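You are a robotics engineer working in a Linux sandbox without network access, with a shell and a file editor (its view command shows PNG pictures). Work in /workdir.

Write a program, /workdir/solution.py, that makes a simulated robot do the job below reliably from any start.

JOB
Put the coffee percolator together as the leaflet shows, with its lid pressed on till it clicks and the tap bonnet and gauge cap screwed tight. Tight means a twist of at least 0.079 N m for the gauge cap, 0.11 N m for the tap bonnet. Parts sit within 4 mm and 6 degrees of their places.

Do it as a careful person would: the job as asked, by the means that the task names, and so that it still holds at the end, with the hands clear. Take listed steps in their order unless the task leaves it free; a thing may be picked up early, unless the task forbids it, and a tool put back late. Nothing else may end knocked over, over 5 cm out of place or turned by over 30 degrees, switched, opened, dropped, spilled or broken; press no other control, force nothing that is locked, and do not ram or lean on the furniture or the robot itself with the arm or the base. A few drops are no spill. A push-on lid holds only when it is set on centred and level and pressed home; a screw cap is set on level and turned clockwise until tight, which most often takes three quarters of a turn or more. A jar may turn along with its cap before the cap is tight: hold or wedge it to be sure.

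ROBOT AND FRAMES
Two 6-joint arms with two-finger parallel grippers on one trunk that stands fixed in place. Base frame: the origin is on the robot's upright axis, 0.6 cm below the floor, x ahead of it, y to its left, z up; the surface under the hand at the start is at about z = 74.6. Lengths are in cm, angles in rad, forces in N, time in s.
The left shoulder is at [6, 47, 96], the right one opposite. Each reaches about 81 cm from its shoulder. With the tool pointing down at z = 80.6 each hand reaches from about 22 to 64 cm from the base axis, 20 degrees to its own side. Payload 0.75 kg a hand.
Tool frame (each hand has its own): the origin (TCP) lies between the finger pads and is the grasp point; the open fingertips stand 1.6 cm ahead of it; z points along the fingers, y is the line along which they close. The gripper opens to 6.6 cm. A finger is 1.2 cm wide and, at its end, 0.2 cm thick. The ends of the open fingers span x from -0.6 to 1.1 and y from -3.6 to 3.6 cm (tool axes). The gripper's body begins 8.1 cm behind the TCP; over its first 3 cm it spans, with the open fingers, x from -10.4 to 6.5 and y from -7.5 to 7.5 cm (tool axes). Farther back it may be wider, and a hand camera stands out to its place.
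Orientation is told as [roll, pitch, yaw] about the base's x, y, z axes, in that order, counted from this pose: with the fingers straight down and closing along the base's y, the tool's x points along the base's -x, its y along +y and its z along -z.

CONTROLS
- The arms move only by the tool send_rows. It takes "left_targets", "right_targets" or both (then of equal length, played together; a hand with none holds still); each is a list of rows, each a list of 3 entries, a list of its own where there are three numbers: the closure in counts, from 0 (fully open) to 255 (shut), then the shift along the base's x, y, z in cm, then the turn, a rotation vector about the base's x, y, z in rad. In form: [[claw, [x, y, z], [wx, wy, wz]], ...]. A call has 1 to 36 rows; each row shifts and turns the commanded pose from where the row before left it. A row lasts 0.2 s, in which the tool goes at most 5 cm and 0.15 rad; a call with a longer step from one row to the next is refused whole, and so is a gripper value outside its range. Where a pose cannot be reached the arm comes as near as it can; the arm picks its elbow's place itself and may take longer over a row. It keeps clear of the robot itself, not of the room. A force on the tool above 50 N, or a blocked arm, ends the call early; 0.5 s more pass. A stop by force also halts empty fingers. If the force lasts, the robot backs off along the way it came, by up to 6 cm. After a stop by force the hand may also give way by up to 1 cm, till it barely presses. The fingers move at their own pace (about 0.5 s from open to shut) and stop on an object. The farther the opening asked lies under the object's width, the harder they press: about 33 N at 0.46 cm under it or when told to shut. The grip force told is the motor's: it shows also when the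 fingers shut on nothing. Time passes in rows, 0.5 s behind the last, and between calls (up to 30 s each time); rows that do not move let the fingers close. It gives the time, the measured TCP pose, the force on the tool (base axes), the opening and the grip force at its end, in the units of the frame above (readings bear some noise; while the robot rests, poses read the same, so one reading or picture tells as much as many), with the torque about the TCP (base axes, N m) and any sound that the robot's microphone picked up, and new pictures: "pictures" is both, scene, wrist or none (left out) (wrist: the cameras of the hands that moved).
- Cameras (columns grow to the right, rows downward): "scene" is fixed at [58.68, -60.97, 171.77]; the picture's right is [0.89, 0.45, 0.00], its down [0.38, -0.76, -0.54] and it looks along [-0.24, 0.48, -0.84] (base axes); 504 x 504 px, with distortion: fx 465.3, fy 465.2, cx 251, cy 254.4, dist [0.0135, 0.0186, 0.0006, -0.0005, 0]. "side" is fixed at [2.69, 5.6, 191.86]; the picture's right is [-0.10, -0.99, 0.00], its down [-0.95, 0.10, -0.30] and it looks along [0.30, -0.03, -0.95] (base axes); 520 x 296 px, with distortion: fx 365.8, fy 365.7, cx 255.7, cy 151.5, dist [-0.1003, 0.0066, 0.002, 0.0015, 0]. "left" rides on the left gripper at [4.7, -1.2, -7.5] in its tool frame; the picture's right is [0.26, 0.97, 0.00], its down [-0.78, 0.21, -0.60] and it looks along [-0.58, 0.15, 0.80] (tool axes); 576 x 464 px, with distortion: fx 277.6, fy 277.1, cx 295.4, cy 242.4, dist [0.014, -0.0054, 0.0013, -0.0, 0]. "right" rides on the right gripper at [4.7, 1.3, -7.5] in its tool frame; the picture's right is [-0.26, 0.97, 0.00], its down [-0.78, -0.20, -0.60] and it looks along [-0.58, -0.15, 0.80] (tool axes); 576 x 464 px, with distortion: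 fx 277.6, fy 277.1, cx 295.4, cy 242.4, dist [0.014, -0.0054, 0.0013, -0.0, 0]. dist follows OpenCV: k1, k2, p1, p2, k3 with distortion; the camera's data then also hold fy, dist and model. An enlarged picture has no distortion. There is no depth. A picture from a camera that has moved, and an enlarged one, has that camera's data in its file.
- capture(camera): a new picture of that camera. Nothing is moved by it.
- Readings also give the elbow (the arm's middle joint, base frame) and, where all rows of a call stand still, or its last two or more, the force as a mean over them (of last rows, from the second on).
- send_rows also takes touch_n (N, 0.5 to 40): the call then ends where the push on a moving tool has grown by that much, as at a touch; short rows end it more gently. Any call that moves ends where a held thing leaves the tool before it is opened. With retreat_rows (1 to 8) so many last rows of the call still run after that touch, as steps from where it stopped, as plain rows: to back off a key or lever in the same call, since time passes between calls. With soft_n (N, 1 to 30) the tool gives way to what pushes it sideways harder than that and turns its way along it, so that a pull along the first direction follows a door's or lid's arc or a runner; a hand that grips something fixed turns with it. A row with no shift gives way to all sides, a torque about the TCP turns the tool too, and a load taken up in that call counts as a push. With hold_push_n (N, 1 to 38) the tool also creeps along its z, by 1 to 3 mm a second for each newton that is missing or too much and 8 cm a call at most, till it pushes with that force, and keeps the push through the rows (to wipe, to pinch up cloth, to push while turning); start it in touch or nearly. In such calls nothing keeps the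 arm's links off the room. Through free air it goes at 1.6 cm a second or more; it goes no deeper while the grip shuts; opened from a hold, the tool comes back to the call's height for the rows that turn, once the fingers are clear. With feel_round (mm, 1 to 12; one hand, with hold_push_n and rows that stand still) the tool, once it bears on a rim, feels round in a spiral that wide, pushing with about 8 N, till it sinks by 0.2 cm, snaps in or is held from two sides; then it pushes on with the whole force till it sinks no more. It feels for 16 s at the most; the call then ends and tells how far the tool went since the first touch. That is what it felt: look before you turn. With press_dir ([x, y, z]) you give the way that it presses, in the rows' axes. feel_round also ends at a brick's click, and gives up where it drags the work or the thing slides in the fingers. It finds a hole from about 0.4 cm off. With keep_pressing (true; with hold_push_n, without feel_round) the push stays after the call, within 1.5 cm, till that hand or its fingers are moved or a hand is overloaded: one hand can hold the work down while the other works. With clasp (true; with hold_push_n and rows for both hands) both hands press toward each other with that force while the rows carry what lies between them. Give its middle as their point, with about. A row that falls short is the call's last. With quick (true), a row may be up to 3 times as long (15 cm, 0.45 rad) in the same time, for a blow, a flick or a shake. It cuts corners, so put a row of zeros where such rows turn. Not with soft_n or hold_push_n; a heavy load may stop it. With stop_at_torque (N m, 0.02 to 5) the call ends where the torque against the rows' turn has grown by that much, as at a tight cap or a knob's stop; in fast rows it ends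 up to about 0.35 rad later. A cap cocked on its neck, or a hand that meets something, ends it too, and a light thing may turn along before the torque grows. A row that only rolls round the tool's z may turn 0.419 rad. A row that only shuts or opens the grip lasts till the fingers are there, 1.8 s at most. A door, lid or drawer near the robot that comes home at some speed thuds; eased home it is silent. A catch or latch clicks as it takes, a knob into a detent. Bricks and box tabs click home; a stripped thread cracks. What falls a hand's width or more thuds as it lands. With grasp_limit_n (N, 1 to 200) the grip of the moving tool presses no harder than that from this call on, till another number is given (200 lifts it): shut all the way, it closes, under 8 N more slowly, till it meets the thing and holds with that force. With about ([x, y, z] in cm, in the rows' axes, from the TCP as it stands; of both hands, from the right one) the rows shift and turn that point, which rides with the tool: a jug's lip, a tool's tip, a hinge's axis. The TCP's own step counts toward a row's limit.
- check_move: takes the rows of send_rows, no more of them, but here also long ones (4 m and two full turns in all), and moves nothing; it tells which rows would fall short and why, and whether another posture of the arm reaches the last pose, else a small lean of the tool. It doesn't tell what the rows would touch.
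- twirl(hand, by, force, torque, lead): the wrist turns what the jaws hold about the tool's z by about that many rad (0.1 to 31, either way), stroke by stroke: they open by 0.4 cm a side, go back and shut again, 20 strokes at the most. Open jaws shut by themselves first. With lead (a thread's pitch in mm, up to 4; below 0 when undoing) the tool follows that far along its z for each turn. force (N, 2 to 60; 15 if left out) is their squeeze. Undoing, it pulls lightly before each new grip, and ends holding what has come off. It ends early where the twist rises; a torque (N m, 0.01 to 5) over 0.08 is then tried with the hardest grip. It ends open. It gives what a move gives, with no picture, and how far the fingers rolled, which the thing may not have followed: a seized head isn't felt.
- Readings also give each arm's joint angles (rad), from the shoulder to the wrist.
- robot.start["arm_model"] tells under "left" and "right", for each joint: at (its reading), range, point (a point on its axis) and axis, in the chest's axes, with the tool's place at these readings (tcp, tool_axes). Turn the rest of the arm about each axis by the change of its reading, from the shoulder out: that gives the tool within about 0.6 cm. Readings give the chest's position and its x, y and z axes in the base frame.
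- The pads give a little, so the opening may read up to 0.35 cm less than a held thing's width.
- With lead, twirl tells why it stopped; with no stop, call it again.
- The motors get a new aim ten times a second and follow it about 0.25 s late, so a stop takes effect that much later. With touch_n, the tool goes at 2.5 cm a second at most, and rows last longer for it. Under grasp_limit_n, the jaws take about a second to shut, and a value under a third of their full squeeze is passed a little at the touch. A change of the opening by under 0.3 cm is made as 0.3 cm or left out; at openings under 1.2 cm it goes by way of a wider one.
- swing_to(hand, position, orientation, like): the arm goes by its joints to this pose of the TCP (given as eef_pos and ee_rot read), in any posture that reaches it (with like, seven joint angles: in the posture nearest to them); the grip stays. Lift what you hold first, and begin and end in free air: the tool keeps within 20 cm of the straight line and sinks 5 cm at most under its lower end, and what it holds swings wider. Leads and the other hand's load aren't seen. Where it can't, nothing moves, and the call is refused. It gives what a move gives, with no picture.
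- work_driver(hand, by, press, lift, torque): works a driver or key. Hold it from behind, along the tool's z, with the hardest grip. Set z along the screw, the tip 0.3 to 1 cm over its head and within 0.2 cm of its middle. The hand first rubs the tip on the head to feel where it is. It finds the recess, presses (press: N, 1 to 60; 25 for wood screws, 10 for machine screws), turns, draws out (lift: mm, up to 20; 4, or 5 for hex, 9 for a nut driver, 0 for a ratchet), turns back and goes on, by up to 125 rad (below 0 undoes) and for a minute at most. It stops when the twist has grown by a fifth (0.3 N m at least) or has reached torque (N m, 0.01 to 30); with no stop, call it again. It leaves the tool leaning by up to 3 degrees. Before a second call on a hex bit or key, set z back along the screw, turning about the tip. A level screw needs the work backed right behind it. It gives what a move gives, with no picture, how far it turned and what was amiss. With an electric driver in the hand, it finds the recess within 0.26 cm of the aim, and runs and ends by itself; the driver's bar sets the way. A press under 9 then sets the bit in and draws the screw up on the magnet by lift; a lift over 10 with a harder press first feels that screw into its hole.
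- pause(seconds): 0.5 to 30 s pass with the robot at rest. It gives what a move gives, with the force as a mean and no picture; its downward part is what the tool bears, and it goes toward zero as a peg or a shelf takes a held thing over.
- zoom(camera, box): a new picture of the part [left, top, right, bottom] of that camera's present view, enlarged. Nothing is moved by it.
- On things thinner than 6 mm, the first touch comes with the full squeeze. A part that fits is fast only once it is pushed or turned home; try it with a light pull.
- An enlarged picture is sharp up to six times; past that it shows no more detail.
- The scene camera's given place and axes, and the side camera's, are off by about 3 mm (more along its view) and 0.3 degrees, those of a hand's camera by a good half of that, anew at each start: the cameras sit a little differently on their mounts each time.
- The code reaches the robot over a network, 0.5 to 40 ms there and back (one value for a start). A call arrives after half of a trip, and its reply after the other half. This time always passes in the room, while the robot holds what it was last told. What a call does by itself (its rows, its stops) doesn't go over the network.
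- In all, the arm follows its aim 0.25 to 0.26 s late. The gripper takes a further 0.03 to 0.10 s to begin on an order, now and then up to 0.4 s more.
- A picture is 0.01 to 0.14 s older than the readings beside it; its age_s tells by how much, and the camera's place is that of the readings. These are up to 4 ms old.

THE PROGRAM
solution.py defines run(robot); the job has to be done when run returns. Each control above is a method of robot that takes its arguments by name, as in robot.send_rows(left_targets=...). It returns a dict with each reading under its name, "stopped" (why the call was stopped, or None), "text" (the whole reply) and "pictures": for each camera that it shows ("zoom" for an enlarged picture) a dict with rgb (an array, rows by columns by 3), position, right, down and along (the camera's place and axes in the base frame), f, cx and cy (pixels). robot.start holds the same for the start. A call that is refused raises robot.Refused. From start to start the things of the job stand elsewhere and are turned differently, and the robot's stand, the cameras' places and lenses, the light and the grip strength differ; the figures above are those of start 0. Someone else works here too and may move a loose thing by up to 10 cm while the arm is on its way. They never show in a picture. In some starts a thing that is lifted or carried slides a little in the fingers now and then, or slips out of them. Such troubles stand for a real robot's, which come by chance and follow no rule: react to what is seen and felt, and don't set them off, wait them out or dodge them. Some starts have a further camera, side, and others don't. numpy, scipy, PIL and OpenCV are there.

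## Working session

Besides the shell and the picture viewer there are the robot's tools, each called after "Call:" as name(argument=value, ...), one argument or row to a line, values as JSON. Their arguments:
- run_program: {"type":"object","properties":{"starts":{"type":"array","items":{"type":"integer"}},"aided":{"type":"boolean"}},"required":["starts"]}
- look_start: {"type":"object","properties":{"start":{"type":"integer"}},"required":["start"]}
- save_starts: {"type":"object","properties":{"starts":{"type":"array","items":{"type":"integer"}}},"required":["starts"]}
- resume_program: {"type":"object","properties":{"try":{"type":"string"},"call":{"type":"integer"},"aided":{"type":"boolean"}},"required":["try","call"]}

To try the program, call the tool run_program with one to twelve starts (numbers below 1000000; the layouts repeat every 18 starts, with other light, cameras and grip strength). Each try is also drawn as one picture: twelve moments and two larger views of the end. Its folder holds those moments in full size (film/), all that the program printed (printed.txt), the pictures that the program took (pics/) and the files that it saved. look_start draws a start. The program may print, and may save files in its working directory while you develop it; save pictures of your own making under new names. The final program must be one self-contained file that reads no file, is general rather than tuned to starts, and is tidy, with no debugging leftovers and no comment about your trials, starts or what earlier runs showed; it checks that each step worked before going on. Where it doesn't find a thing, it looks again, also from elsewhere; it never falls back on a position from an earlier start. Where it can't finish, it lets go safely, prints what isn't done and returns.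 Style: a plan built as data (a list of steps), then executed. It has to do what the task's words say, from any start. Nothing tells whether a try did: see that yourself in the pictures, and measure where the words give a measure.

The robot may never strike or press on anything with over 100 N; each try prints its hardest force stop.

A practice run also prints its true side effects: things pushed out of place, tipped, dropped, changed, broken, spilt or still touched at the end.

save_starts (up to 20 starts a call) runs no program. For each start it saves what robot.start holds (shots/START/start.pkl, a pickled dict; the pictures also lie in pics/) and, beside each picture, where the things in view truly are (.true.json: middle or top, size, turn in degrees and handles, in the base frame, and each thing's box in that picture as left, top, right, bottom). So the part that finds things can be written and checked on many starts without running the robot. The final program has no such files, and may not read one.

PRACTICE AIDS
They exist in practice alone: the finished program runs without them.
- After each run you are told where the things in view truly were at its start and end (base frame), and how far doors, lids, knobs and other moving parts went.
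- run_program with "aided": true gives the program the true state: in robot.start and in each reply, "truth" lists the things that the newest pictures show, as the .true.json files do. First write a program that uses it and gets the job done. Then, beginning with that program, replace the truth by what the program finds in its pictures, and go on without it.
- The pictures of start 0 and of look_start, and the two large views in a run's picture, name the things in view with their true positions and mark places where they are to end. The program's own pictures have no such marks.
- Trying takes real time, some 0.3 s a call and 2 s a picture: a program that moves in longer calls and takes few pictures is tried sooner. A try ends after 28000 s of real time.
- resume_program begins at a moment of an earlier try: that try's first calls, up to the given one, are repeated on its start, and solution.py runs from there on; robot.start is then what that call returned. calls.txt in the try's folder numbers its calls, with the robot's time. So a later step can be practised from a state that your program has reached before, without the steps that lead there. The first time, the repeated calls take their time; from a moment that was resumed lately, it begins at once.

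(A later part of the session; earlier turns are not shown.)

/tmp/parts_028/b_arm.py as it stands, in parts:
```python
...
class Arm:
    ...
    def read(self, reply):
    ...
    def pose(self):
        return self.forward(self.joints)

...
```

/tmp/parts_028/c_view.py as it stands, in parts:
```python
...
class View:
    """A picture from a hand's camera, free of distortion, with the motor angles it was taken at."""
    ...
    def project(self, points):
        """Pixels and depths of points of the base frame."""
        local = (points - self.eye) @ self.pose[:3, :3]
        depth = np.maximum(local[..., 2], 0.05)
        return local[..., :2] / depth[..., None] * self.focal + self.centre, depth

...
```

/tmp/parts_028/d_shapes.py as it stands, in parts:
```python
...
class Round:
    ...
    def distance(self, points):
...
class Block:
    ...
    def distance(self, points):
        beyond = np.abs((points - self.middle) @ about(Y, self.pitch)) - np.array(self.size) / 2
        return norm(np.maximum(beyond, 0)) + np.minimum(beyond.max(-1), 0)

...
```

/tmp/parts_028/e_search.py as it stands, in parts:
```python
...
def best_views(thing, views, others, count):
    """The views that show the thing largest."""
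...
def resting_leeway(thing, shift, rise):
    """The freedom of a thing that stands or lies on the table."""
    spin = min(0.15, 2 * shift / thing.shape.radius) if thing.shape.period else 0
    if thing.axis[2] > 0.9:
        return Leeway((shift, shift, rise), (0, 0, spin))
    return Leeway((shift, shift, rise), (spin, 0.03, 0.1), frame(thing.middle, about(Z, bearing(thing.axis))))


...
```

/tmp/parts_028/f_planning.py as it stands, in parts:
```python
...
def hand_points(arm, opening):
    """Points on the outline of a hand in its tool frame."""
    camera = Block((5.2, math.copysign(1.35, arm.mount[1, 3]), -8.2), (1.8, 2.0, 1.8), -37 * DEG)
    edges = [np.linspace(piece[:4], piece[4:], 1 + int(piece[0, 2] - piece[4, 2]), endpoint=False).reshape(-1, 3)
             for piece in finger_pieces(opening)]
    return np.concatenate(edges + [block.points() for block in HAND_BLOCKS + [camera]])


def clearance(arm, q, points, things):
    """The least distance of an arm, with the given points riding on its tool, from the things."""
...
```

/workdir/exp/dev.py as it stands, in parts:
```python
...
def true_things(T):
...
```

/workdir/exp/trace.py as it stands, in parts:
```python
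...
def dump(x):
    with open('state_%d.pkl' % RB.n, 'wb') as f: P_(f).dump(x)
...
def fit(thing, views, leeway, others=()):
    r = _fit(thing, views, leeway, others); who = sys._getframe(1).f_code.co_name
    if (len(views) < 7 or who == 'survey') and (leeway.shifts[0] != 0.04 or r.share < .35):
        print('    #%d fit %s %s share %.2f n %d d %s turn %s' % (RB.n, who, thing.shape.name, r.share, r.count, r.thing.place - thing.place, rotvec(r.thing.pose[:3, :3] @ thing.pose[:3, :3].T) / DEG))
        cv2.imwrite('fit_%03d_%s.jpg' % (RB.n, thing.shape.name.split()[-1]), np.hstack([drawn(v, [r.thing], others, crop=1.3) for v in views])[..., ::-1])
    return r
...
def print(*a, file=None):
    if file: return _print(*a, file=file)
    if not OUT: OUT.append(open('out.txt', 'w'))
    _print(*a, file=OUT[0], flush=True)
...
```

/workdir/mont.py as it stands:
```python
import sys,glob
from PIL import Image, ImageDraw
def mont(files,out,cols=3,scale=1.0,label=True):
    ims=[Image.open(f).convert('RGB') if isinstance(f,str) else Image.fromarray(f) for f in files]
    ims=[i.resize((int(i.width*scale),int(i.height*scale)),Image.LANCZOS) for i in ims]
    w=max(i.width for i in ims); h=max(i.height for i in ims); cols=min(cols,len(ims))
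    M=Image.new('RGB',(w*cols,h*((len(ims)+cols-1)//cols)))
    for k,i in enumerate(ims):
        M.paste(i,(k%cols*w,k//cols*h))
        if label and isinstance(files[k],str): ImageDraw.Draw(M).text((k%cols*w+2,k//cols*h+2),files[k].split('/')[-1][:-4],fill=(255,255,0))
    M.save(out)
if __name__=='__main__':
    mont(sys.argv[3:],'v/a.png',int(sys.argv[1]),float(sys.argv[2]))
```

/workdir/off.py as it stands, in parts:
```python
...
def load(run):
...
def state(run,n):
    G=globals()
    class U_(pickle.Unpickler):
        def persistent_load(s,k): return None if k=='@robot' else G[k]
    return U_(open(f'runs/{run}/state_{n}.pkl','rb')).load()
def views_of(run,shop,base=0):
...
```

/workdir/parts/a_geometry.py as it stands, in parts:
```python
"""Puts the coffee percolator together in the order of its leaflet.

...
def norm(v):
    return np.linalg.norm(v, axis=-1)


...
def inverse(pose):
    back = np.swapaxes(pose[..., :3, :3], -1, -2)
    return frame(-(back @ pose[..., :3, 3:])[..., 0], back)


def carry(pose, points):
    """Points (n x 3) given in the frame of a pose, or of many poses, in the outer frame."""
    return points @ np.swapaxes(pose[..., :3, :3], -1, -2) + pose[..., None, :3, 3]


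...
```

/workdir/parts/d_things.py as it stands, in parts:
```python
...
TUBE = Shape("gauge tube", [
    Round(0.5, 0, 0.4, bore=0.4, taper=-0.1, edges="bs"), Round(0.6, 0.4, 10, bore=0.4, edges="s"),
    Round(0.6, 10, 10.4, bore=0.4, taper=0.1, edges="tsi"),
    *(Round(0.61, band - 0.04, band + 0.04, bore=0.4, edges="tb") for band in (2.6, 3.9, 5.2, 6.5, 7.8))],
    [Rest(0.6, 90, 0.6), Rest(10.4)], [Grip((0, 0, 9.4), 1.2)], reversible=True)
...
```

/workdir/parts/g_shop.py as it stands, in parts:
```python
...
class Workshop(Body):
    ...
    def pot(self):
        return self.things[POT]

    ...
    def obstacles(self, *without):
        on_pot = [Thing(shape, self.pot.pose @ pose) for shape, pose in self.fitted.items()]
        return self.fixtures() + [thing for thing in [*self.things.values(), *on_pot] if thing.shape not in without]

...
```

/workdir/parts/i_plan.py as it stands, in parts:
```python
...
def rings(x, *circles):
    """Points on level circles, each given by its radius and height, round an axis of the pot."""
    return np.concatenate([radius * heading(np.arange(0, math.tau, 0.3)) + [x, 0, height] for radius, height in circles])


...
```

```bash
cd /workdir && python3 mont.py 3 1 runs/029_start2/fit_088_pot.jpg runs/029_start2/film/06_214s.png; cat > t11.py <<'E'
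from off import *
shop,step,extra=state('029_start2',83)
L=pickle.load(open('runs/029_start2/log.pkl','rb'))
a=shop.arms[1]
for n in (87,89,90,116,118):
    a.read(L[n][2]); pts=hand_points(a,a.opening); d=shop.pot.distance(carry(a.pose,pts)); k=d.argmin()
    print(n,d.min(),pts[k], clearance(a,a.joints,pts,[shop.pot]), a.joints)
    P=carry(inverse(a.pose)@shop.pot.pose,rings(0,(8,20))); P=P[np.argsort(norm(P[:,:2]))[:5]]; print(P.round(1).tolist())
E
python3 t11.py
```

```text
87 0.9282941215449334 [-3.3  1.2 -9. ] 0.9282941215449334 [ 0.79  0.62  1.3  -0.4   1.3  -1.3 ]
[[-3.5, 0.0, -8.1], [-3.8, 2.3, -8.2], [-3.8, -2.3, -8.2], [-4.8, 4.4, -8.6], [-4.8, -4.5, -8.6]]
89 0.9930572797674475 [-3.3  0.4 -9. ] 0.9930572797674475 [ 0.77  0.61  1.32 -0.42  1.23 -1.3 ]
[[-4.3, 0.5, -8.8], [-4.6, -1.8, -8.8], [-4.6, 2.8, -9.1], [-5.6, -4.0, -9.1], [-5.5, 4.9, -9.6]]
90 0.779460688265895 [-2.15  3.14 -3.9 ] 0.779460688265895 [ 0.76  0.61  1.32 -0.43  1.21 -1.28]
[[-4.8, 0.8, -9.0], [-5.2, -1.5, -9.0], [-5.1, 3.1, -9.3], [-6.2, -3.7, -9.2], [-5.9, 5.2, -9.9]]
116 0.6933790175157211 [-3.3  0.4 -9. ] 0.6933790175157211 [ 0.78  0.6   1.34 -0.42  1.21 -1.28]
[[-3.9, 0.2, -8.6], [-4.2, -2.1, -8.6], [-4.2, 2.5, -8.9], [-5.2, -4.3, -8.8], [-5.1, 4.6, -9.4]]
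118 1.049348227662051 [-3.3  0.4 -9. ] 1.049348227662051 [ 0.78  0.6   1.34 -0.42  1.21 -1.27]
[[-4.3, 0.3, -8.7], [-4.7, -2.1, -8.7], [-4.6, 2.5, -9.0], [-5.7, -4.2, -9.0], [-5.5, 4.7, -9.5]]
```

View /workdir/v/a.png

```text
The path /workdir/v/a.png does not exist. Please provide a valid path.
```

```bash
cd /workdir && python3 mont.py 3 1 runs/029_start2/fit_088_pot.jpg runs/029_start2/film/06_214s.png runs/029_start2/film/03_109s.png; python3 -c "
from PIL import Image; print(Image.open('/workdir/v/a.png').size)"
```

```text
(1920, 400)
```

View /workdir/v/a.png

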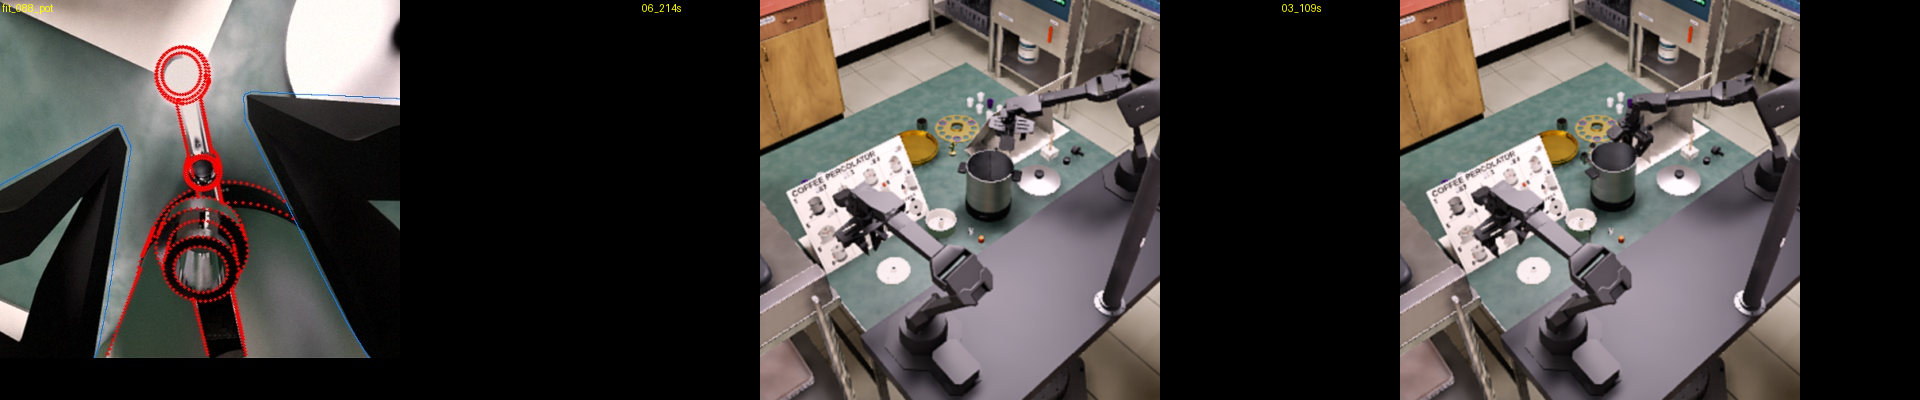

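```bash
cd /workdir && for d in runs/029_*; do echo $d $(stat -c %y $d/solution.py $d/state_0.pkl $d/state_16.pkl $d/log.pkl $d/film.png | cut -c12-19); tail -1 $d/calls.txt; grep '^== ' $d/out.txt | tail -2; done; stat -c %y solution.py; df -h . | tail -1; du -sh runs; free -g | head -2
```

```text
runs/029_start0 10:14:08 10:14:09 10:17:38 11:11:48 00:00:00
841 1834.0 s send_rows
== #836 step 10 take the hands away  cpu 364
== #841 end
runs/029_start1 10:14:11 10:14:12 10:17:44 10:45:15 00:00:00
458 1171.8 s send_rows
== #389 step 7 screw the tap bonnet tight  cpu 228
== #458 end
runs/029_start2 10:14:11 10:14:12 10:17:42 10:30:06 00:00:00
221 717.9 s send_rows
== #83 step 2 slide the spring onto the stem  cpu 88
== #221 end
runs/029_start3 10:14:11 10:14:12 10:17:42 10:55:46 00:00:00
675 1731.1 s send_rows
== #547 step 8 slide the gauge tube into its sockets  cpu 260
== #675 end
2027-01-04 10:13:34.270165286 +0000
/dev/vda        252G  4.2G   77G   6% /
2.7G	runs
               total        used        free      shared  buff/cache   available
Mem:               3           0           3           0           0           3
```

```bash
cd /workdir && N=029 W=190 ./s 'Trouble|left the|slipped|thud|heard'
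```

```text
--- runs/029_start0 #836 step 10 take t #841 end 
 #267 send_rows stopped in row 6 (right hand): the held thing left the tool; the commanded pose is now the measured one
#267  press the lid on till it clicks: stopped in row 6 (right hand): the held thing left the tool; the commanded pose is now the measured one
#348  press the lid on till it clicks: the lid can't be put down the way it sits in the fingers
 #448 send_rows heard: snap
#589  screw the tap bonnet tight: the tap bonnet doesn't show on its neck
--- runs/029_start1 #389 step 7 screw t #458 end 
#31  stand the pump stem in the well: the pot is no longer where it was seen
#159  slide the spring onto the stem: the left arm finds no clear way
 #330 send_rows heard: snap
#389  screw the tap bonnet tight: no hand can take the tap bonnet the way it lies
#410  screw the tap bonnet tight: no hand can take the tap bonnet the way it lies
#426  screw the tap bonnet tight: no hand can take the tap bonnet the way it lies
#442  screw the tap bonnet tight: no hand can take the tap bonnet the way it lies
#458  screw the tap bonnet tight: no hand can take the tap bonnet the way it lies
--- runs/029_start2 #83 step 2 slide th #221 end 
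#91  slide the spring onto the stem: stopped in row 3 (right hand): the force on the tool passed its limit at 52 N (the readings are from after the stop); the commanded pose is now the measu
#119  slide the spring onto the stem: stopped in row 4 (right hand): the arm was blocked (hand on something outside); the commanded pose is now the measured one
#146  slide the spring onto the stem: stopped in row 4 (right hand): the force on the tool passed its limit at 53 N (the readings are from after the stop); the commanded pose is now the meas
#180  slide the spring onto the stem: stopped in row 3 (right hand): the force on the tool passed its limit at 56 N (the readings are from after the stop); the commanded pose is now the meas
#215  slide the spring onto the stem: stopped in row 4 (right hand): the force on the tool passed its limit at 56 N (the readings are from after the stop); the commanded pose is now the meas
--- runs/029_start3 #547 step 8 slide t #675 end 
 #54 send_rows stopped in row 8 (left hand): the held thing left the tool; the commanded pose is now the measured one
#54  stand the pump stem in the well: stopped in row 8 (left hand): the held thing left the tool; the commanded pose is now the measured one
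 #322 send_rows heard: snap
#497  screw the tap bonnet tight: the tap bonnet doesn't sit in its place
 #567 send_rows stopped in row 10 (right hand): the held thing left the tool; the commanded pose is now the measured one
#567  slide the gauge tube into its sockets: stopped in row 10 (right hand): the held thing left the tool; the commanded pose is now the measured one
#595  slide the gauge tube into its sockets: no hand can take the gauge tube the way it lies
#621  slide the gauge tube into its sockets: no hand can take the gauge tube the way it lies
#647  slide the gauge tube into its sockets: no hand can take the gauge tube the way it lies
#673  slide the gauge tube into its sockets: no hand can take the gauge tube the way it lies
```

```bash
cd /workdir && ./o 029_start1 24 32; ./o 029_start1 152 160; ./o 029_start0 335 349; ./o 029_start0 578 590;  ./o 029_start3 486 497 'urge'; python3 mont.py 2 0.55 runs/029_start1/fit_031_pot.jpg runs/029_start0/fit_589_bonnet.jpg runs/029_start3/fit_497_bonnet.jpg runs/029_start3/fit_497_pot.jpg
```

```text
 #30 settle tol 0.100 in 8: [-0.16 -0.04 -0.39]
Trouble while trying to stand the pump stem in the well: the pot is no longer where it was seen
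 #31 state trouble
 FIND pot 0.36 at [58.79 -1.61 83.74] tilt 0 off [0.71 -0.6 0.24]
 FIND lid 0.58 at [40.24 -24.71 75.96] tilt 0 off [0.44 -0.41 0.16]
 FIND coffee basket 0.35 at [42.64 21.56 76.05] tilt 0 off [0.94 -0.54 0.25]
 FIND water spreader 0.52 at [40.85 45.3 74.42] tilt 0 off [1.25 -0.5 0.22]
 FIND tube holder 0.48 at [49.65 -40.81 75.21] tilt 0 off [0.35 -0.51 0.21]
 FIND gauge tube 0.20 at [61.19 -60.18 74.37] tilt 89 off [11.89 -19.88 -4.83]
 #152 urge sink F [-0.12 -0.25 0.62] [0.03 -0.05 16.75] lag [0.09 0.3 -0.91]
 #153 urge sink F [0.14 -0.25 1.2 ] [-0.01 -0.06 15.97] lag [0.05 0.3 -1.03]
 #154 urge sink F [0.09 -0.45 1.04] [0.02 -0.07 14.99] lag [0.06 0.3 -0.95]
 #155 urge sink F [0.42 -0.72 1. ] [0.03 -0.12 13.97] lag [0.07 0.26 -0.82]
 #156 urge sink F [0.3 -0.49 0.92] [-0.05 -0.01 13.29] lag [-0.02 0.32 -1.03]
 #157 urge sink F [-0.09 -0.58 1.3 ] [-0.01 0.05 12.48] lag [-0.04 0.41 -1. ]
 #157 SUNK stem spring to 12.52 aim 12.70 off [0.05 -0.08]
 #159 glide let_go miss [-0.1 -0.07 -0.25] turn [0.26 0.49 -0.12] F [0.33 -0.6 -1.03] 
Trouble while trying to slide the spring onto the stem: the left arm finds no clear way
 #160 state trouble
 FIND pot 0.34 at [42.65 1.22 83.64] tilt 0 off [0.7 -0.47 0.14]
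 FIND lid 0.55 at [40.24 -24.7 75.95] tilt 0 off [0.44 -0.4 0.15]
 FIND coffee basket 0.34 at [42.62 21.55 76.05] tilt 0 off [0.92 -0.55 0.25]
 FIND water spreader 0.51 at [40.84 45.31 74.45] tilt 0 off [1.24 -0.49 0.25]
 FIND tube holder 0.50 at [49.64 -40.82 75.23] tilt 0 off [0.34 -0.52 0.23]
 FIND gauge tube 0.19 at [61.17 -60.21 74.24] tilt 90 off [11.87 -19.91 -4.96]
 #336 fit check_pot pot share 0.52 n 59 d [0.08 -0.05 0. ]
 #336 fit check_pot pot share 0.52 n 59 d [0.08 -0.05 0. ]
 #338 load at [0.33 0.02 1.26] axis [-0.3 0.01 -0.95]
 #338 state lined up
 #339 glide engage miss [0.08 0.05 -0.17] turn [-0.1 -0.09 -0.05] F [-4.08 -4.29 -2.93] in pot [-0.09 -0.04 21.03]
 #340 urge sink F [-3.87 -4.04 -2.87] [-0.05 -0.03 20.63] lag [0.24 -0.13 -0.34]
 #341 urge sink F [1.3 2.05 -0.43] [-0.2 -0.14 20.16] lag [0.1 -0.27 -0.17]
 #342 urge sink F [-0.21 0.71 2.67] [-0.17 -0.03 20.04] lag [0.06 -0.24 -0.39]
 #343 urge sink F [1.31 3.46 5.78] [-0.23 -0.1 20.02] lag [-0.05 -0.31 -0.68]
 #344 urge sink F [1.9 2.74 6.65] [-0.23 -0.1 20.01] lag [-0.12 -0.34 -1. ]
 #345 urge stir F [-1.48 -1.5 1.03] [-0.03 0.06 19.95] lag [0.02 -0.19 -0.93]
 #346 urge stir F [2.6 2.3 6.2] [0.08 -0.2 19.74] lag [0.13 -0.4 -0.72]
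 #347 urge sink F [0.94 1.65 3.97] [0.1 -0.19 19.71] lag [0.18 -0.46 -1. ]
 #347 SUNK lid to 19.71 aim 19.10 off [-0.12 0.18]
 #348 glide engage miss [0.02 0.11 -0.17] turn [-0.12 0.36 0.05] F [-2.7 -3.87 -2.55] in pot [-0.04 -0.1 22.03]
Trouble while trying to press the lid on till it clicks: the lid can't be put down the way it sits in the fingers
 #348 state trouble
 #578 urge sink F [0.01 0.15 0.77] [17.43 -0.02 9.44] lag [-0.09 -0.34 -0.77]
 #579 urge sink F [0.53 0.58 1.08] [17.45 0.01 9.16] lag [-0.1 -0.31 -0.79]
 #580 urge sink F [0.3 0.28 3.24] [17.42 -0.03 9.1 ] lag [-0.14 -0.34 -1.03]
 #581 urge sink F [0.82 0.83 6.46] [17.46 -0.02 8.74] lag [-0.14 -0.35 -0.98]
 #582 urge sink F [-0.85 -0.73 9.56] [17.46 -0.09 8.73] lag [-0.15 -0.42 -1.26]
 #583 urge stir F [0.16 0.52 9.91] [17.48 -0.21 8.65] lag [-0.11 -0.5 -1.18]
 #584 urge sink F [-0.29 0.95 11.67] [17.48 -0.22 8.65] lag [-0.1 -0.6 -1.35]
 #584 SUNK tap bonnet to 8.65 aim 8.35 off [-0.01 0.22]
 #585 urge <genexpr> F [-0.87 0.81 6.98] [17.43 -0.27 8.65] lag [-0.02 -0.56 -1.35]
 #586 urge <genexpr> F [0.14 0.44 7.67] [17.46 0.02 8.58] lag [-0.05 -0.44 -1.28]
 #589 fit regrip tap bonnet share 0.19 n 29 d [-0.01 -0.08 0.03] turn [0. 0. 4.06]
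Trouble while trying to screw the tap bonnet tight: the tap bonnet doesn't show on its neck
 #589 state trouble
 FIND pot 0.25 at [42.24 0.02 85.02] tilt 0 off [-0.06 0.1 0.42]
 FIND pot 0.33 at [42.22 0. 86.92] tilt 0 off [-0.07 0.08 2.32]
 FIND tube holder 0.53 at [48.44 -38.15 76.52] tilt 0 off [0.44 0.25 0.42]
 FIND gauge tube 0.20 at [57.7 -59.14 75.14] tilt 90 off [9.7 -20.74 -5.16]
 #487 send_rows stopped in row 16 (right hand): the torque grew by the amount asked; the commanded pose is now the measured one
 #490 glide let_go miss [0.02 0.03 -0.38] turn [-0.37 0.16 0.14] F [0.02 0.31 -1.08] 
 #497 fit check_pot pot share 0.28 n 171 d [0.3 -0.38 0. ] turn [0. 0. -0.3]
 #497 fit check_pot pot share 0.29 n 237 d [-0.14 -0.5 0. ] turn [0. 0. -5.47]
 #497 fit <genexpr> tap bonnet share 0.11 n 78 d [-0.32 0.18 0.4 ] turn [-0.37 -2.56 -13.19]
 #497 fit <genexpr> tap bonnet share 0.17 n 111 d [0.51 0.01 -0.14] turn [1.73 -0.18 -16.48]
 #497 SEAT tap bonnet None None true (array([17.53, 0.1 , 8.15]), 0)
Trouble while trying to screw the tap bonnet tight: the tap bonnet doesn't sit in its place
 #497 state trouble
 FIND pot 0.29 at [42.34 0.54 84.74] tilt 0 off [0.71 0.04 -0.06]
 FIND pot 0.40 at [42.33 0.55 86.65] tilt 0 off [0.7 0.05 1.85]
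 FIND tube holder 0.61 at [45.94 -40.54 76.33] tilt 0 off [0.64 0.06 0.03]
 FIND gauge tube 0.23 at [59.27 -60.59 74.8 ] tilt 91 off [13.97 -19.99 -5.7 ]
```

View /workdir/v/a.png

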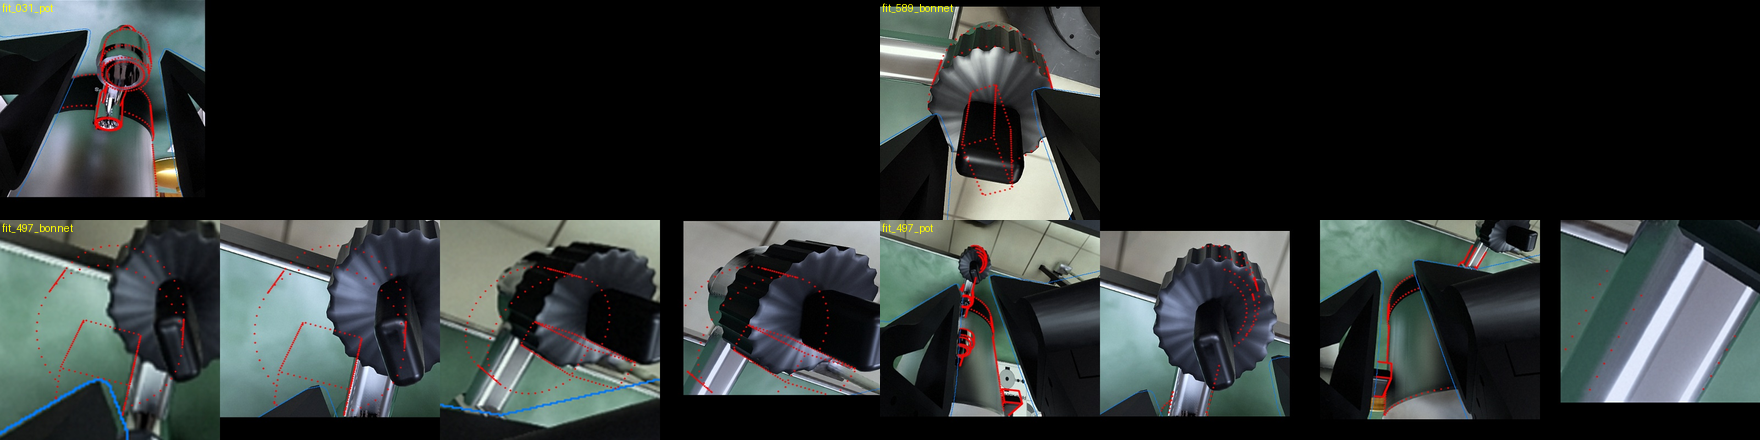

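```bash
cd /workdir && ./o 029_start1 17 31 FIND; ./o 029_start0 300 338 'FIND\|settle'; N=029 ./s 'fit survey' | cut -c1-70; grep -h 'fit take_hold' runs/029_*/out.txt | sed 's/percolator //' | awk '{for(i=1;i<=NF;i++) if($i=="share") s=$(i+1); k=$4 $5; sub(/share/,"",k); v[k]=v[k] " " s} END{for(k in v) print k, v[k]}' | sed 's/0\./ /g' | tr -s ' ' | cut -c1-260
```

```text
 #18 fit take_hold pot share 0.40 n 245 d [-0.02 -0.07 -0.06] turn [0. 0. 0.07]
 #21 settle tol 0.350 in 3: [0.2 -0.26 0.27]
 #22 fit take_hold pot share 0.39 n 433 d [-0.04 -0.07 -0.05] turn [0. 0. 0.06]
 #30 settle tol 0.100 in 8: [-0.16 -0.04 -0.39]
 #31 fit take_hold pot share 0.32 n 473 d [-0.04 -0.07 -0.05] turn [0. 0. 0.04]
 #31 fit take_hold pot share 0.19 n 74 d [0.05 -0.09 0.01]
Trouble while trying to stand the pump stem in the well: the pot is no longer where it was seen
 #31 state trouble
 #303 fit check_pot pot share 0.37 n 713 d [0.12 0.07 -0.11] turn [0. 0. 0.38]
 #303 fit check_pot pot share 0.36 n 697 d [0.1 0.07 -0.1 ] turn [0. 0. 0.35]
 #306 fit take_hold lid share 0.52 n 79 d [0.09 -0.02 -0.06]
 #308 fit take_hold lid share 0.44 n 128 d [0.08 -0.04 -0.04]
 #310 fit take_hold lid share 0.41 n 178 d [0.06 -0.04 -0.07]
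 #311 hold right lid pitch 23 opening 3.46 q [0.54 0.65 1.54 0.3 1.23 -2.46]
 #312 glide pick_up miss [-0.17 0.03 -0.32] turn [-0.07 0.51 -0.29] F [-0.08 -0.58 -2.78] in pot [6.66 19.84 3.59]
 #313 fit check_load lid share 0.67 n 72 d [0.07 0.02 0.03] turn [0.3 -0.32 -0.16]
 #313 fit check_load lid share 0.67 n 72 d [0.07 0.02 0.04] turn [0.3 -0.31 -0.16]
 #313 load at [0.3 0.01 1.26] axis [-0.38 0.01 -0.92]
 #319 fit check_pot pot share 0.45 n 78 d [0.05 0.15 0. ] turn [0. 0. -0.88]
 #319 fit check_pot pot share 0.45 n 78 d [0.05 0.14 0. ] turn [0. 0. -0.93]
 #322 fit check_load lid share 0.52 n 57 d [0.02 -0.03 0. ] turn [-0.02 -0.13 -0.05]
 #322 fit check_load lid share 0.52 n 57 d [0.01 -0.03 0. ] turn [-0.01 -0.13 -0.05]
 #322 load at [0.31 0.02 1.27] axis [-0.38 0.01 -0.92]
 #322 state lined up
 #323 glide engage miss [0.03 0.1 -0.06] turn [0.03 -0.09 0.4 ] F [0.87 1.35 -0.48] in pot [-0.05 -0.09 21.14]
 #324 urge sink F [1.32 1.94 -0.04] [-0.04 -0.04 20.49] lag [0.2 -0.3 -0.37]
 #325 urge sink F [1.1 1.18 1.37] [-0.06 0.08 20.11] lag [0.15 -0.22 -0.29]
 #326 urge sink F [0.33 2.83 4.7 ] [-0.11 0.02 19.94] lag [0.09 -0.25 -0.42]
 #327 urge sink F [0.58 2.73 5.04] [-0.11 -0.07 19.79] lag [0.08 -0.32 -0.58]
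 #328 urge sink F [0.57 0.45 1.06] [0.07 0.07 19.68] lag [0.16 -0.23 -0.8 ]
 #329 urge sink F [0.51 1.04 3.05] [-0.01 0.02 19.7 ] lag [0.13 -0.24 -1.08]
 #330 urge stir F [-0.68 1.04 3.26] [0.03 0.02 19.68] lag [0.17 -0.2 -1.06]
 #331 urge stir F [-0.66 -0.82 3.95] [0.01 -0.01 19.68] lag [0.17 -0.22 -1.05]
 #331 SUNK lid to 19.68 aim 19.10 off [-0.02 0. ]
 #332 glide engage miss [-0.02 -0.05 -0.22] turn [-0.14 0.15 0.26] F [-3.61 -3.92 -3.06] in pot [0.02 0.05 21.98]
 #336 fit check_pot pot share 0.52 n 59 d [0.08 -0.05 0. ]
 #336 fit check_pot pot share 0.52 n 59 d [0.08 -0.05 0. ]
 #338 fit check_load lid share 0.31 n 33 d [0.23 0.27 0.01] turn [2.63 -2.54 -0.2 ]
 #338 fit check_load lid share 0.59 n 62 d [0.21 0.23 0.01] turn [3.62 -3.25 -0.2 ]
 #338 load at [0.33 0.02 1.26] axis [-0.3 0.01 -0.95]
 #338 state lined up
--- runs/029_start0 #836 step 10 take t #841 end 
 #16 fit survey gauge tube share 0.24 n 458 d [-0.12 0. -0.05] turn [0
 #288 fit survey gauge tube share 0.26 n 524 d [-0.11 -0.01 0.02] turn
 #382 fit survey gauge tube share 0.26 n 537 d [-0.1 -0.02 -0.02] turn
 #610 fit survey gauge tube share 0.27 n 548 d [-0.13 0.01 0.04] turn 
--- runs/029_start1 #389 step 7 screw t #458 end 
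 #16 fit survey gauge tube share 0.26 n 535 d [-0.09 0.03 -0.02] turn 
 #52 fit survey gauge tube share 0.25 n 516 d [-0.09 0.01 0.02] turn [
 #180 fit survey gauge tube share 0.24 n 489 d [-0.09 0.03 0.06] turn 
 #410 fit survey gauge tube share 0.24 n 496 d [-0.09 -0.01 -0. ] turn
 #426 fit survey gauge tube share 0.25 n 517 d [-0.1 0.01 0.03] turn [
 #442 fit survey gauge tube share 0.25 n 510 d [-0.05 0.03 0.01] turn 
 #458 fit survey gauge tube share 0.23 n 479 d [-0.11 0. 0.03] turn [0
--- runs/029_start2 #83 step 2 slide th #221 end 
 #16 fit survey gauge tube share 0.19 n 372 d [-0.11 0.01 -0.08] turn 
 #112 fit survey gauge tube share 0.18 n 371 d [-0.09 0.01 -0.03] turn
 #140 fit survey gauge tube share 0.20 n 407 d [-0.18 -0.03 0.05] turn
 #167 fit survey gauge tube share 0.18 n 366 d [-0.19 0.03 0.01] turn 
 #202 fit survey gauge tube share 0.20 n 415 d [-0.12 0.04 -0.04] turn
--- runs/029_start3 #547 step 8 slide t #675 end 
 #16 fit survey gauge tube share 0.23 n 477 d [-0.09 -0.03 -0. ] turn 
 #75 fit survey gauge tube share 0.22 n 448 d [-0.11 -0.05 0.02] turn 
 #518 fit survey gauge tube share 0.23 n 464 d [-0.04 -0.02 0.05] turn
 #588 fit survey gauge tube share 0.09 n 168 d [-0.05 -0. -0.1 ] turn 
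 #613 fit survey gauge tube share 0.08 n 157 d [-0.06 -0.01 -0.06] tur
 #639 fit survey gauge tube share 0.10 n 185 d [-0.05 -0.01 -0.06] tur
 #665 fit survey gauge tube share 0.09 n 168 d [-0.04 0.01 -0.1 ] turn
gaugetube 45 44 44 54 48 48
coffeebasket 56 42 41 58 57 58 64 46 52
tapseal 77 62 63 84 64 70 85 64 72
lid 42 35 35 52 44 41 53 48 51 58 57 56 50 44 40
pumpstem 35 35 32 32 55 55 43 71 62 64 69 67 58 66 58 60
tapbonnet 41 29 28 26 26 32 32 32 33 31 32 31 31 31 32 31 33 48 44 42 31 31 33 31 30 30 27 32 29
pot 45 43 41 40 39 32 19 40 39 32 39 36 33 32 28 31 32 32 32 33 33 31 31 25 28 31 31 24 28 47 46 45
gaugecap 31 32 30 35 33
waterspreader 60 57 43 62 54 56 69 49 52
stemspring 54 48 47 57 53 50 55 55 52
```

```bash
cd /workdir && grep -H 'SUNK' runs/02[0-9]_*/out.txt | sed 's/percolator //; s/runs.//; s/_start/s/; s/.out.txt://' | awk '{for(i=1;i<=NF;i++) {if($i=="to") {h=$(i+1); n=$(i-1)} if($i=="aim") a=$(i+1)} k=n " aim " a; v[k]=v[k] " " h} END{for(k in v) print k ":" v[k]}' | sort; ./o 029_start0 430 452 'FIND\|settle\|fit take'; N=029 ./s SEAT | cut -c1-100
```

```text
basket aim 12.60: 12.76 13.98 15.60
basket aim 18.60: 18.47 18.48 18.55
bonnet aim -0.40: -0.12 0.06
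bonnet aim 8.35: 9.04 8.65 8.53
cap aim 16.85: 17.54 17.27
lid aim -0.40: 0.05
lid aim 19.10: 19.68 19.71 19.73 19.32 19.38 19.29
seal aim 7.90: 7.84 7.77 7.85
seal aim 8.00: 7.84 7.95 7.92
spreader aim 17.10: 17.19 17.26 17.28
spreader aim 18.60: 18.30 18.43 18.39
spring aim 12.50: 13.09
spring aim 12.70: 12.52
spring aim 12.80: 15.63
spring aim 18.60: 18.40 18.48 18.60
stem aim 5.90: 5.98 6.05 6.01 5.96
stem aim 6.10: 6.10 6.03 6.07 6.09
tube aim 16.50: 16.48
tube aim 8.50: 9.87
 #432 fit check_pot pot share 0.56 n 84 d [0.01 -0.15 0. ] turn [0. 0. -0.67]
 #432 fit check_pot pot share 0.56 n 84 d [0.02 -0.15 0. ] turn [0. 0. -0.71]
 #434 fit check_load lid share 0.62 n 67 d [0.12 0.18 0.01] turn [2.47 -1.92 -0.04]
 #434 fit check_load lid share 0.62 n 67 d [0.12 0.18 0.01] turn [2.51 -1.94 -0.04]
 #434 load at [0.5 0.02 1.53] axis [-0.33 0. -0.94]
 #434 state lined up
 #435 glide engage miss [-0.02 -0.03 -0.06] turn [0.09 0.3 0.33] F [-3.76 -3.94 -2.87] in pot [0.03 0.03 21.14]
 #436 urge sink F [1.11 1.51 0. ] [-0.12 -0.12 21. ] lag [0.24 -0.19 -0.61]
 #437 urge sink F [1.77 2.57 -0.27] [-0.11 -0.13 20.51] lag [0.19 -0.26 -0.45]
 #438 urge sink F [1.34 1.66 -0.43] [-0.05 -0.07 20.17] lag [0.21 -0.28 -0.42]
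 #439 urge sink F [2.27 3.76 5.35] [-0.25 -0.11 20.02] lag [0.05 -0.35 -0.59]
 #440 urge sink F [0.42 1.58 2.75] [-0.16 -0.02 19.98] lag [0.02 -0.31 -0.88]
 #441 urge sink F [1.42 3.07 6.62] [-0.1 0.04 19.88] lag [0.01 -0.26 -1.1 ]
 #442 urge sink F [0.7 2.8 7.2] [-0.06 0.07 19.82] lag [0.02 -0.21 -1.19]
 #443 urge stir F [1.15 2.15 1.76] [0.3 0.14 19.34] lag [0.24 -0.13 -0.7 ]
 #444 urge sink F [-0.91 -0.03 5.96] [0.17 0.03 19.32] lag [0.29 -0.16 -0.95]
 #445 urge sink F [-1.49 -0.49 7.6 ] [0.13 0. 19.32] lag [0.32 -0.17 -1.19]
 #445 SUNK lid to 19.32 aim 19.10 off [-0.13 -0.02]
 #446 urge push F [-2.77 -2.25 7.91] [0.14 0.02 19.31] lag [0.24 -0.29 -2.33]
 #447 urge push F [-0.28 0.6 15.56] [0.12 0.03 19.3 ] lag [0.1 -0.46 -3.46]
 #448 send_rows heard: snap
 #448 urge push F [0.21 1.66 20.37] [0.14 0.07 19.19] lag [-0.03 -0.62 -4.49]
 #449 urge push F [-1.17 -0.01 7.43] [0.18 0.02 19.2 ] lag [0.38 -0.13 -1.07]
 #451 glide let_go miss [0.03 0.06 0.19] turn [0.29 -0.4 0.15] F [-4.18 -4.26 -1.53] 
--- runs/029_start0 #836 step 10 take t #841 end 
 #85 SEAT pump stem [0.17 -0.04 0. ] 0.9 true (([-0. , 0.12, 6.05]), 0)
 #140 SEAT stem spring [0.18 0.01 0.08] 0.9 true (([-0.12, 0.03, 10.58]), 0)
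 #194 SEAT coffee basket [0.02 -0.01 0.05] 0.8 true (([-0.1 , 0.13, 12.75]), 0)
 #247 SEAT water spreader [-0.01 -0.08 -0.04] 0.8 true (([-0. , 0.12, 17.2 ]), 0)
 #295 SEAT lid None None true (([6.61, 19.89, 0. ]), 0)
 #389 SEAT lid None None true (([6.47, 19.6 , 0. ]), 0)
 #458 SEAT lid [-0.16 -0.03 -0.02] 0.9 true (([-0.02, 0.02, 19.2 ]), 0)
 #507 SEAT tap seal [0.02 0.06 -0.11] 1.1 true (([17.43, -0.11, 8. ]), 1)
 #618 SEAT tap bonnet [0.11 -0.12 0.29] 0.6 true (([17.41, -0.1 , 8.55]), 0)
 #684 SEAT tap bonnet [0.09 -0.09 -0.31] 0.8 true (([17.47, 0.05, 8.15]), 0)
 #735 SEAT gauge tube [0.16 0.01 0.06] 0.8 true (([11.88, -0. , 8. ]), 0)
 #836 SEAT gauge cap [-0.07 0.01 -0.01] 0.3 true (([11.97, 0.03, 16.65]), 0)
--- runs/029_start1 #389 step 7 screw t #458 end 
 #118 SEAT pump stem [0.09 0.02 -0.05] 0.6 true (([-0.05, -0. , 6.05]), 0)
 #189 SEAT stem spring [0.22 -0.21 -0.02] 0.3 true (([-0.15, 0.02, 10.57]), 0)
 #242 SEAT coffee basket [-0.1 0.11 0. ] 0.5 true (([-0.07, -0.1 , 12.75]), 0)
 #291 SEAT water spreader [0.1 -0.14 0.01] 0.4 true (([-0.03, 0.1 , 17.2 ]), 0)
 #340 SEAT lid [-0.01 -0.02 -0.01] 0.7 true (([-0.05, -0. , 19.2 ]), 0)
 #389 SEAT tap seal [0.02 -0.01 -0.22] 1.0 true (([17.43, 0.07, 7.9 ]), 1)
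--- runs/029_start2 #83 step 2 slide th #221 end 
 #83 SEAT pump stem [0.03 -0.06 -0. ] 0.1 true (([0.05, -0.02, 6.05]), 0)
--- runs/029_start3 #547 step 8 slide t #675 end 
 #126 SEAT pump stem [-0.05 -0.04 -0.04] 0.1 true (([0.01, 0.04, 6.05]), 0)
 #175 SEAT stem spring [-0.03 0.02 0.13] 0.3 true (([0.02, 0.14, 10.58]), 0)
 #232 SEAT coffee basket [0.09 -0.05 0.01] 0.4 true (([-0.08, 0.15, 12.75]), 0)
 #279 SEAT water spreader [-0. 0.06 0.04] 0.3 true (([0.01, 0.04, 17.2 ]), 0)
 #332 SEAT lid [-0.03 0.06 0.03] 0.3 true (([0.01, 0.04, 19.2 ]), 0)
 #383 SEAT tap seal [0.03 0.09 -0.09] 0.4 true (([17.39, -0.08, 8. ]), 0)
 #497 SEAT tap bonnet None None true (([17.53, 0.1 , 8.15]), 0)
 #526 SEAT tap bonnet [-0. 0.06 -0.01] 0.5 true (([17.53, 0.1 , 8.15]), 0)
 #547 SEAT tap bonnet [-0.01 -0.02 0. ] 0.9 true (([17.43, -0.1 , 8.15]), 0)
 #595 SEAT gauge tube None None true (([-1.53, 40.63, 0.6 ]), 90)
 #621 SEAT gauge tube None None true (([-1.53, 40.63, 0.6 ]), 90)
 #647 SEAT gauge tube None None true (([-1.53, 40.63, 0.6 ]), 90)
 #673 SEAT gauge tube None None true (([-1.53, 40.63, 0.6 ]), 90)
```

```bash
cd /workdir && grep -h 'FIND' runs/029_*/out.txt | sed 's/percolator //' | tr -d '[]' | awk '{for(i=1;i<=NF;i++) {if($i=="at") {s=$(i-1); n=$(i-2)} if($i=="tilt") t=$(i+1); if($i=="off") o=sqrt($(i+1)^2+$(i+2)^2)} k=n (t>45?" lying":" up") (o>2.5?" FALSE":""); v[k]=v[k] " " s} END{for(k in v) print k, v[k]}' | sed 's/0\./ /g' | tr -s ' ' | sort; grep -h 'fit check_load' runs/029_*/out.txt | sed 's/percolator //' | awk 'NR%2==0{for(i=1;i<=NF;i++) if($i=="share") {s=$(i+1); k=$(i-1)}; v[k]=v[k] " " s} END{for(k in v) print "load", k, v[k]}' | sed 's/0\./ /g' | tr -s ' '; grep -h 'fit regrip' runs/029_*/out.txt | awk '{printf "%s %s; ", $5,$7}'; grep -h 'fit <genexpr>' runs/029_*/out.txt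 |  awk '{for(i=1;i<=NF;i++) if($i=="share") {s=$(i+1); k=$(i-1)}; v[k]=v[k] (NR%2?" ":"/") s} END{for(k in v) print "seat", k, v[k]}' | sed 's/0\.//g'; ls shots/3 v | head -60 | tr '\n' ' '; ls *.py
```

```text
basket up 33 36 35 34 33 32 33 32 32 37 38
bonnet lying 53 54 50 55 54 55 56 54 54 57 40 38 43 41 39 41 41
bonnet lying FALSE 25
bonnet up FALSE 09
cap up 66 65 63 60 65 65 63 66 66 63 65 55 58 58 59 58 56 54 59 56 55 56 54
holder up 61 52 55 53 51 48 50 49 47 51 49 55 53 54 52 55 64 63 61 66 64 62 64
lid up 49 52 53 50 58 55 55 58 61 63 59 63 62
pot up 34 33 28 34 28 25 33 35 36 34 25 34 24 32 25 33 25 35 36 34 35 34 34 38 40 29 40 27 38 27 36 29 39 26 37
seal up 82 81 77 78 77 72 64 65 62 67 64 62 60
spreader up 56 53 52 51 54 51 53 50 53 60 59
spring up 32 31 30 29 28 30 32 28 37 38
stem up 49 45 44 57 54 48
tube lying 25 23
tube lying FALSE 19 19 17 20 20 20 19 20 19 18 20 21 26 24 26 25 23 23 23 24 25
load cap 35 35 34
load basket 70 79 74 73 71 78
load lid 57 67 52 59 63 57 62 61 53 59 56
load spreader 71 80 69 66 71 71
load tube 55 59 55
load seal 77 75 63 60 74 75
load spring 59 62 58 68 62 64
load bonnet 29 35 37 36 50 30 34
load stem 71 66 67 68 80 73 71 71
bonnet 0.19; bonnet 0.31; bonnet 0.31; bonnet 0.30; bonnet 0.29; bonnet 0.28; cap 0.28; cap 0.38; cap 0.35; bonnet 0.32; bonnet 0.36; bonnet 0.37; bonnet 0.31; bonnet 0.35; seat cap  32/32
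seat basket  55/55 62/62 51/51
seat lid  15/17 19/17 52/52 52/52 46/46
seat spreader  63/63 53/53 51/51
seat tube  44/43 18/14 17/15 17/14 17/13
seat seal  82/82 80/80 79/38
seat spring  52/52 45/43 56/56
seat bonnet  28/30 33/26 11/17 32/31 28/27
seat stem  67/46 59/42 58/44 70/43
shots/3: pics start.pkl  v: a.png b.png c_009_start15_16.pkl c_011_start0_1000000000.0.pkl c_012_start0_1000000000.0.pkl c_012_start0_16.pkl c_012_start4_1000000000.0.pkl c_012_start4_16.pkl c_012_start8_1000000000.0.pkl c_012_start8_16.pkl c_013_start8_1000000000.0.pkl c_013_start8_16.pkl c_014_start0_17.pkl free_left.pkl free_right.pkl m_009_start0.pkl m_009_start15.pkl m_009_start4.pkl m_009_start8.pkl m_011_start0.pkl m_012_start0.pkl m_012_start4.pkl m_012_start8.pkl o.txt scenes0.png scenes1.png sides.png ed.py
mk.py
mont.py
off.py
plot.py
solution.py
t1.py
t10.py
t11.py
t2.py
t3.py
t4.py
t5.py
t6.py
t7.py
t8.py
t9.py
tab.py
```

```bash
cd /workdir && grep 'FIND gauge tube' runs/029_start3/out.txt | tail -4 | tr -s ' '; cat > t11.py <<'E'
from off import *
shop,step,extra=state('029_start3',588)
V=views_of('029_start3',shop)
L=pickle.load(open('runs/029_start3/log.pkl','rb'))
views=[]
for n in range(570,589):
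    name,k,r=L[n]
    for a in shop.arms:
        if 'left_eef_pos' in r: a.read(r)
        if a.side in r['pictures']: views.append(View(a,r['pictures'][a.side]))
del V
pickle.dump([(v.arm.side,{k:x for k,x in v.__dict__.items() if k!='arm'}) for v in views],open('v/tube_views.pkl','wb'))
t=[t for n in range(570,589) for t in L[n][2].get('truth',[]) if t['name']=='gauge tube'][-1]; print(t)
th=true_things({t['name']:t})[TUBE]; th.pose[:3,3]+=[.65,.05,0]
bv=best_views(th,views,shop.obstacles(TUBE),8)
r=fit(th,bv,resting_leeway(th,.25,.15),shop.obstacles(TUBE)); print(r.share,r.thing.middle)
ims=[]
for v in bv[:5]:
    c=v.project(r.thing.middle)[0]; k=3; A=np.array([[k,0,190-k*c[0]],[0,k,190-k*c[1]]]); ims.append(cv2.warpAffine(v.rgb,A,(380,380),flags=cv2.INTER_CUBIC))
mont(ims,'v/a.png',5)
E
python3 t11.py
```

```text
 FIND gauge tube 0.24 at [ 57.39 -60.03 75.51] tilt 89 off [ 16.59 -24.43 0.11]
 FIND gauge tube 0.25 at [ 41.41 -35.43 75.38] tilt 90 off [ 0.61 0.17 -0.02]
 FIND gauge tube 0.23 at [ 41.47 -35.54 75.29] tilt 89 off [ 0.67 0.06 -0.11]
 FIND gauge tube 0.25 at [ 57.26 -60.04 75.44] tilt 89 off [ 16.46 -24.44 0.04]
{'name': 'gauge tube', 'centre': [40.8, -35.6, 75.4], 'size': [1.2, 1.2, 10.4], 'yaw': 117.0, 'tilt': 90, 'foot_top_z': [74.7, 76.2]}
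0.09433361650538229 [ 41.96 -35.71  75.18]
```

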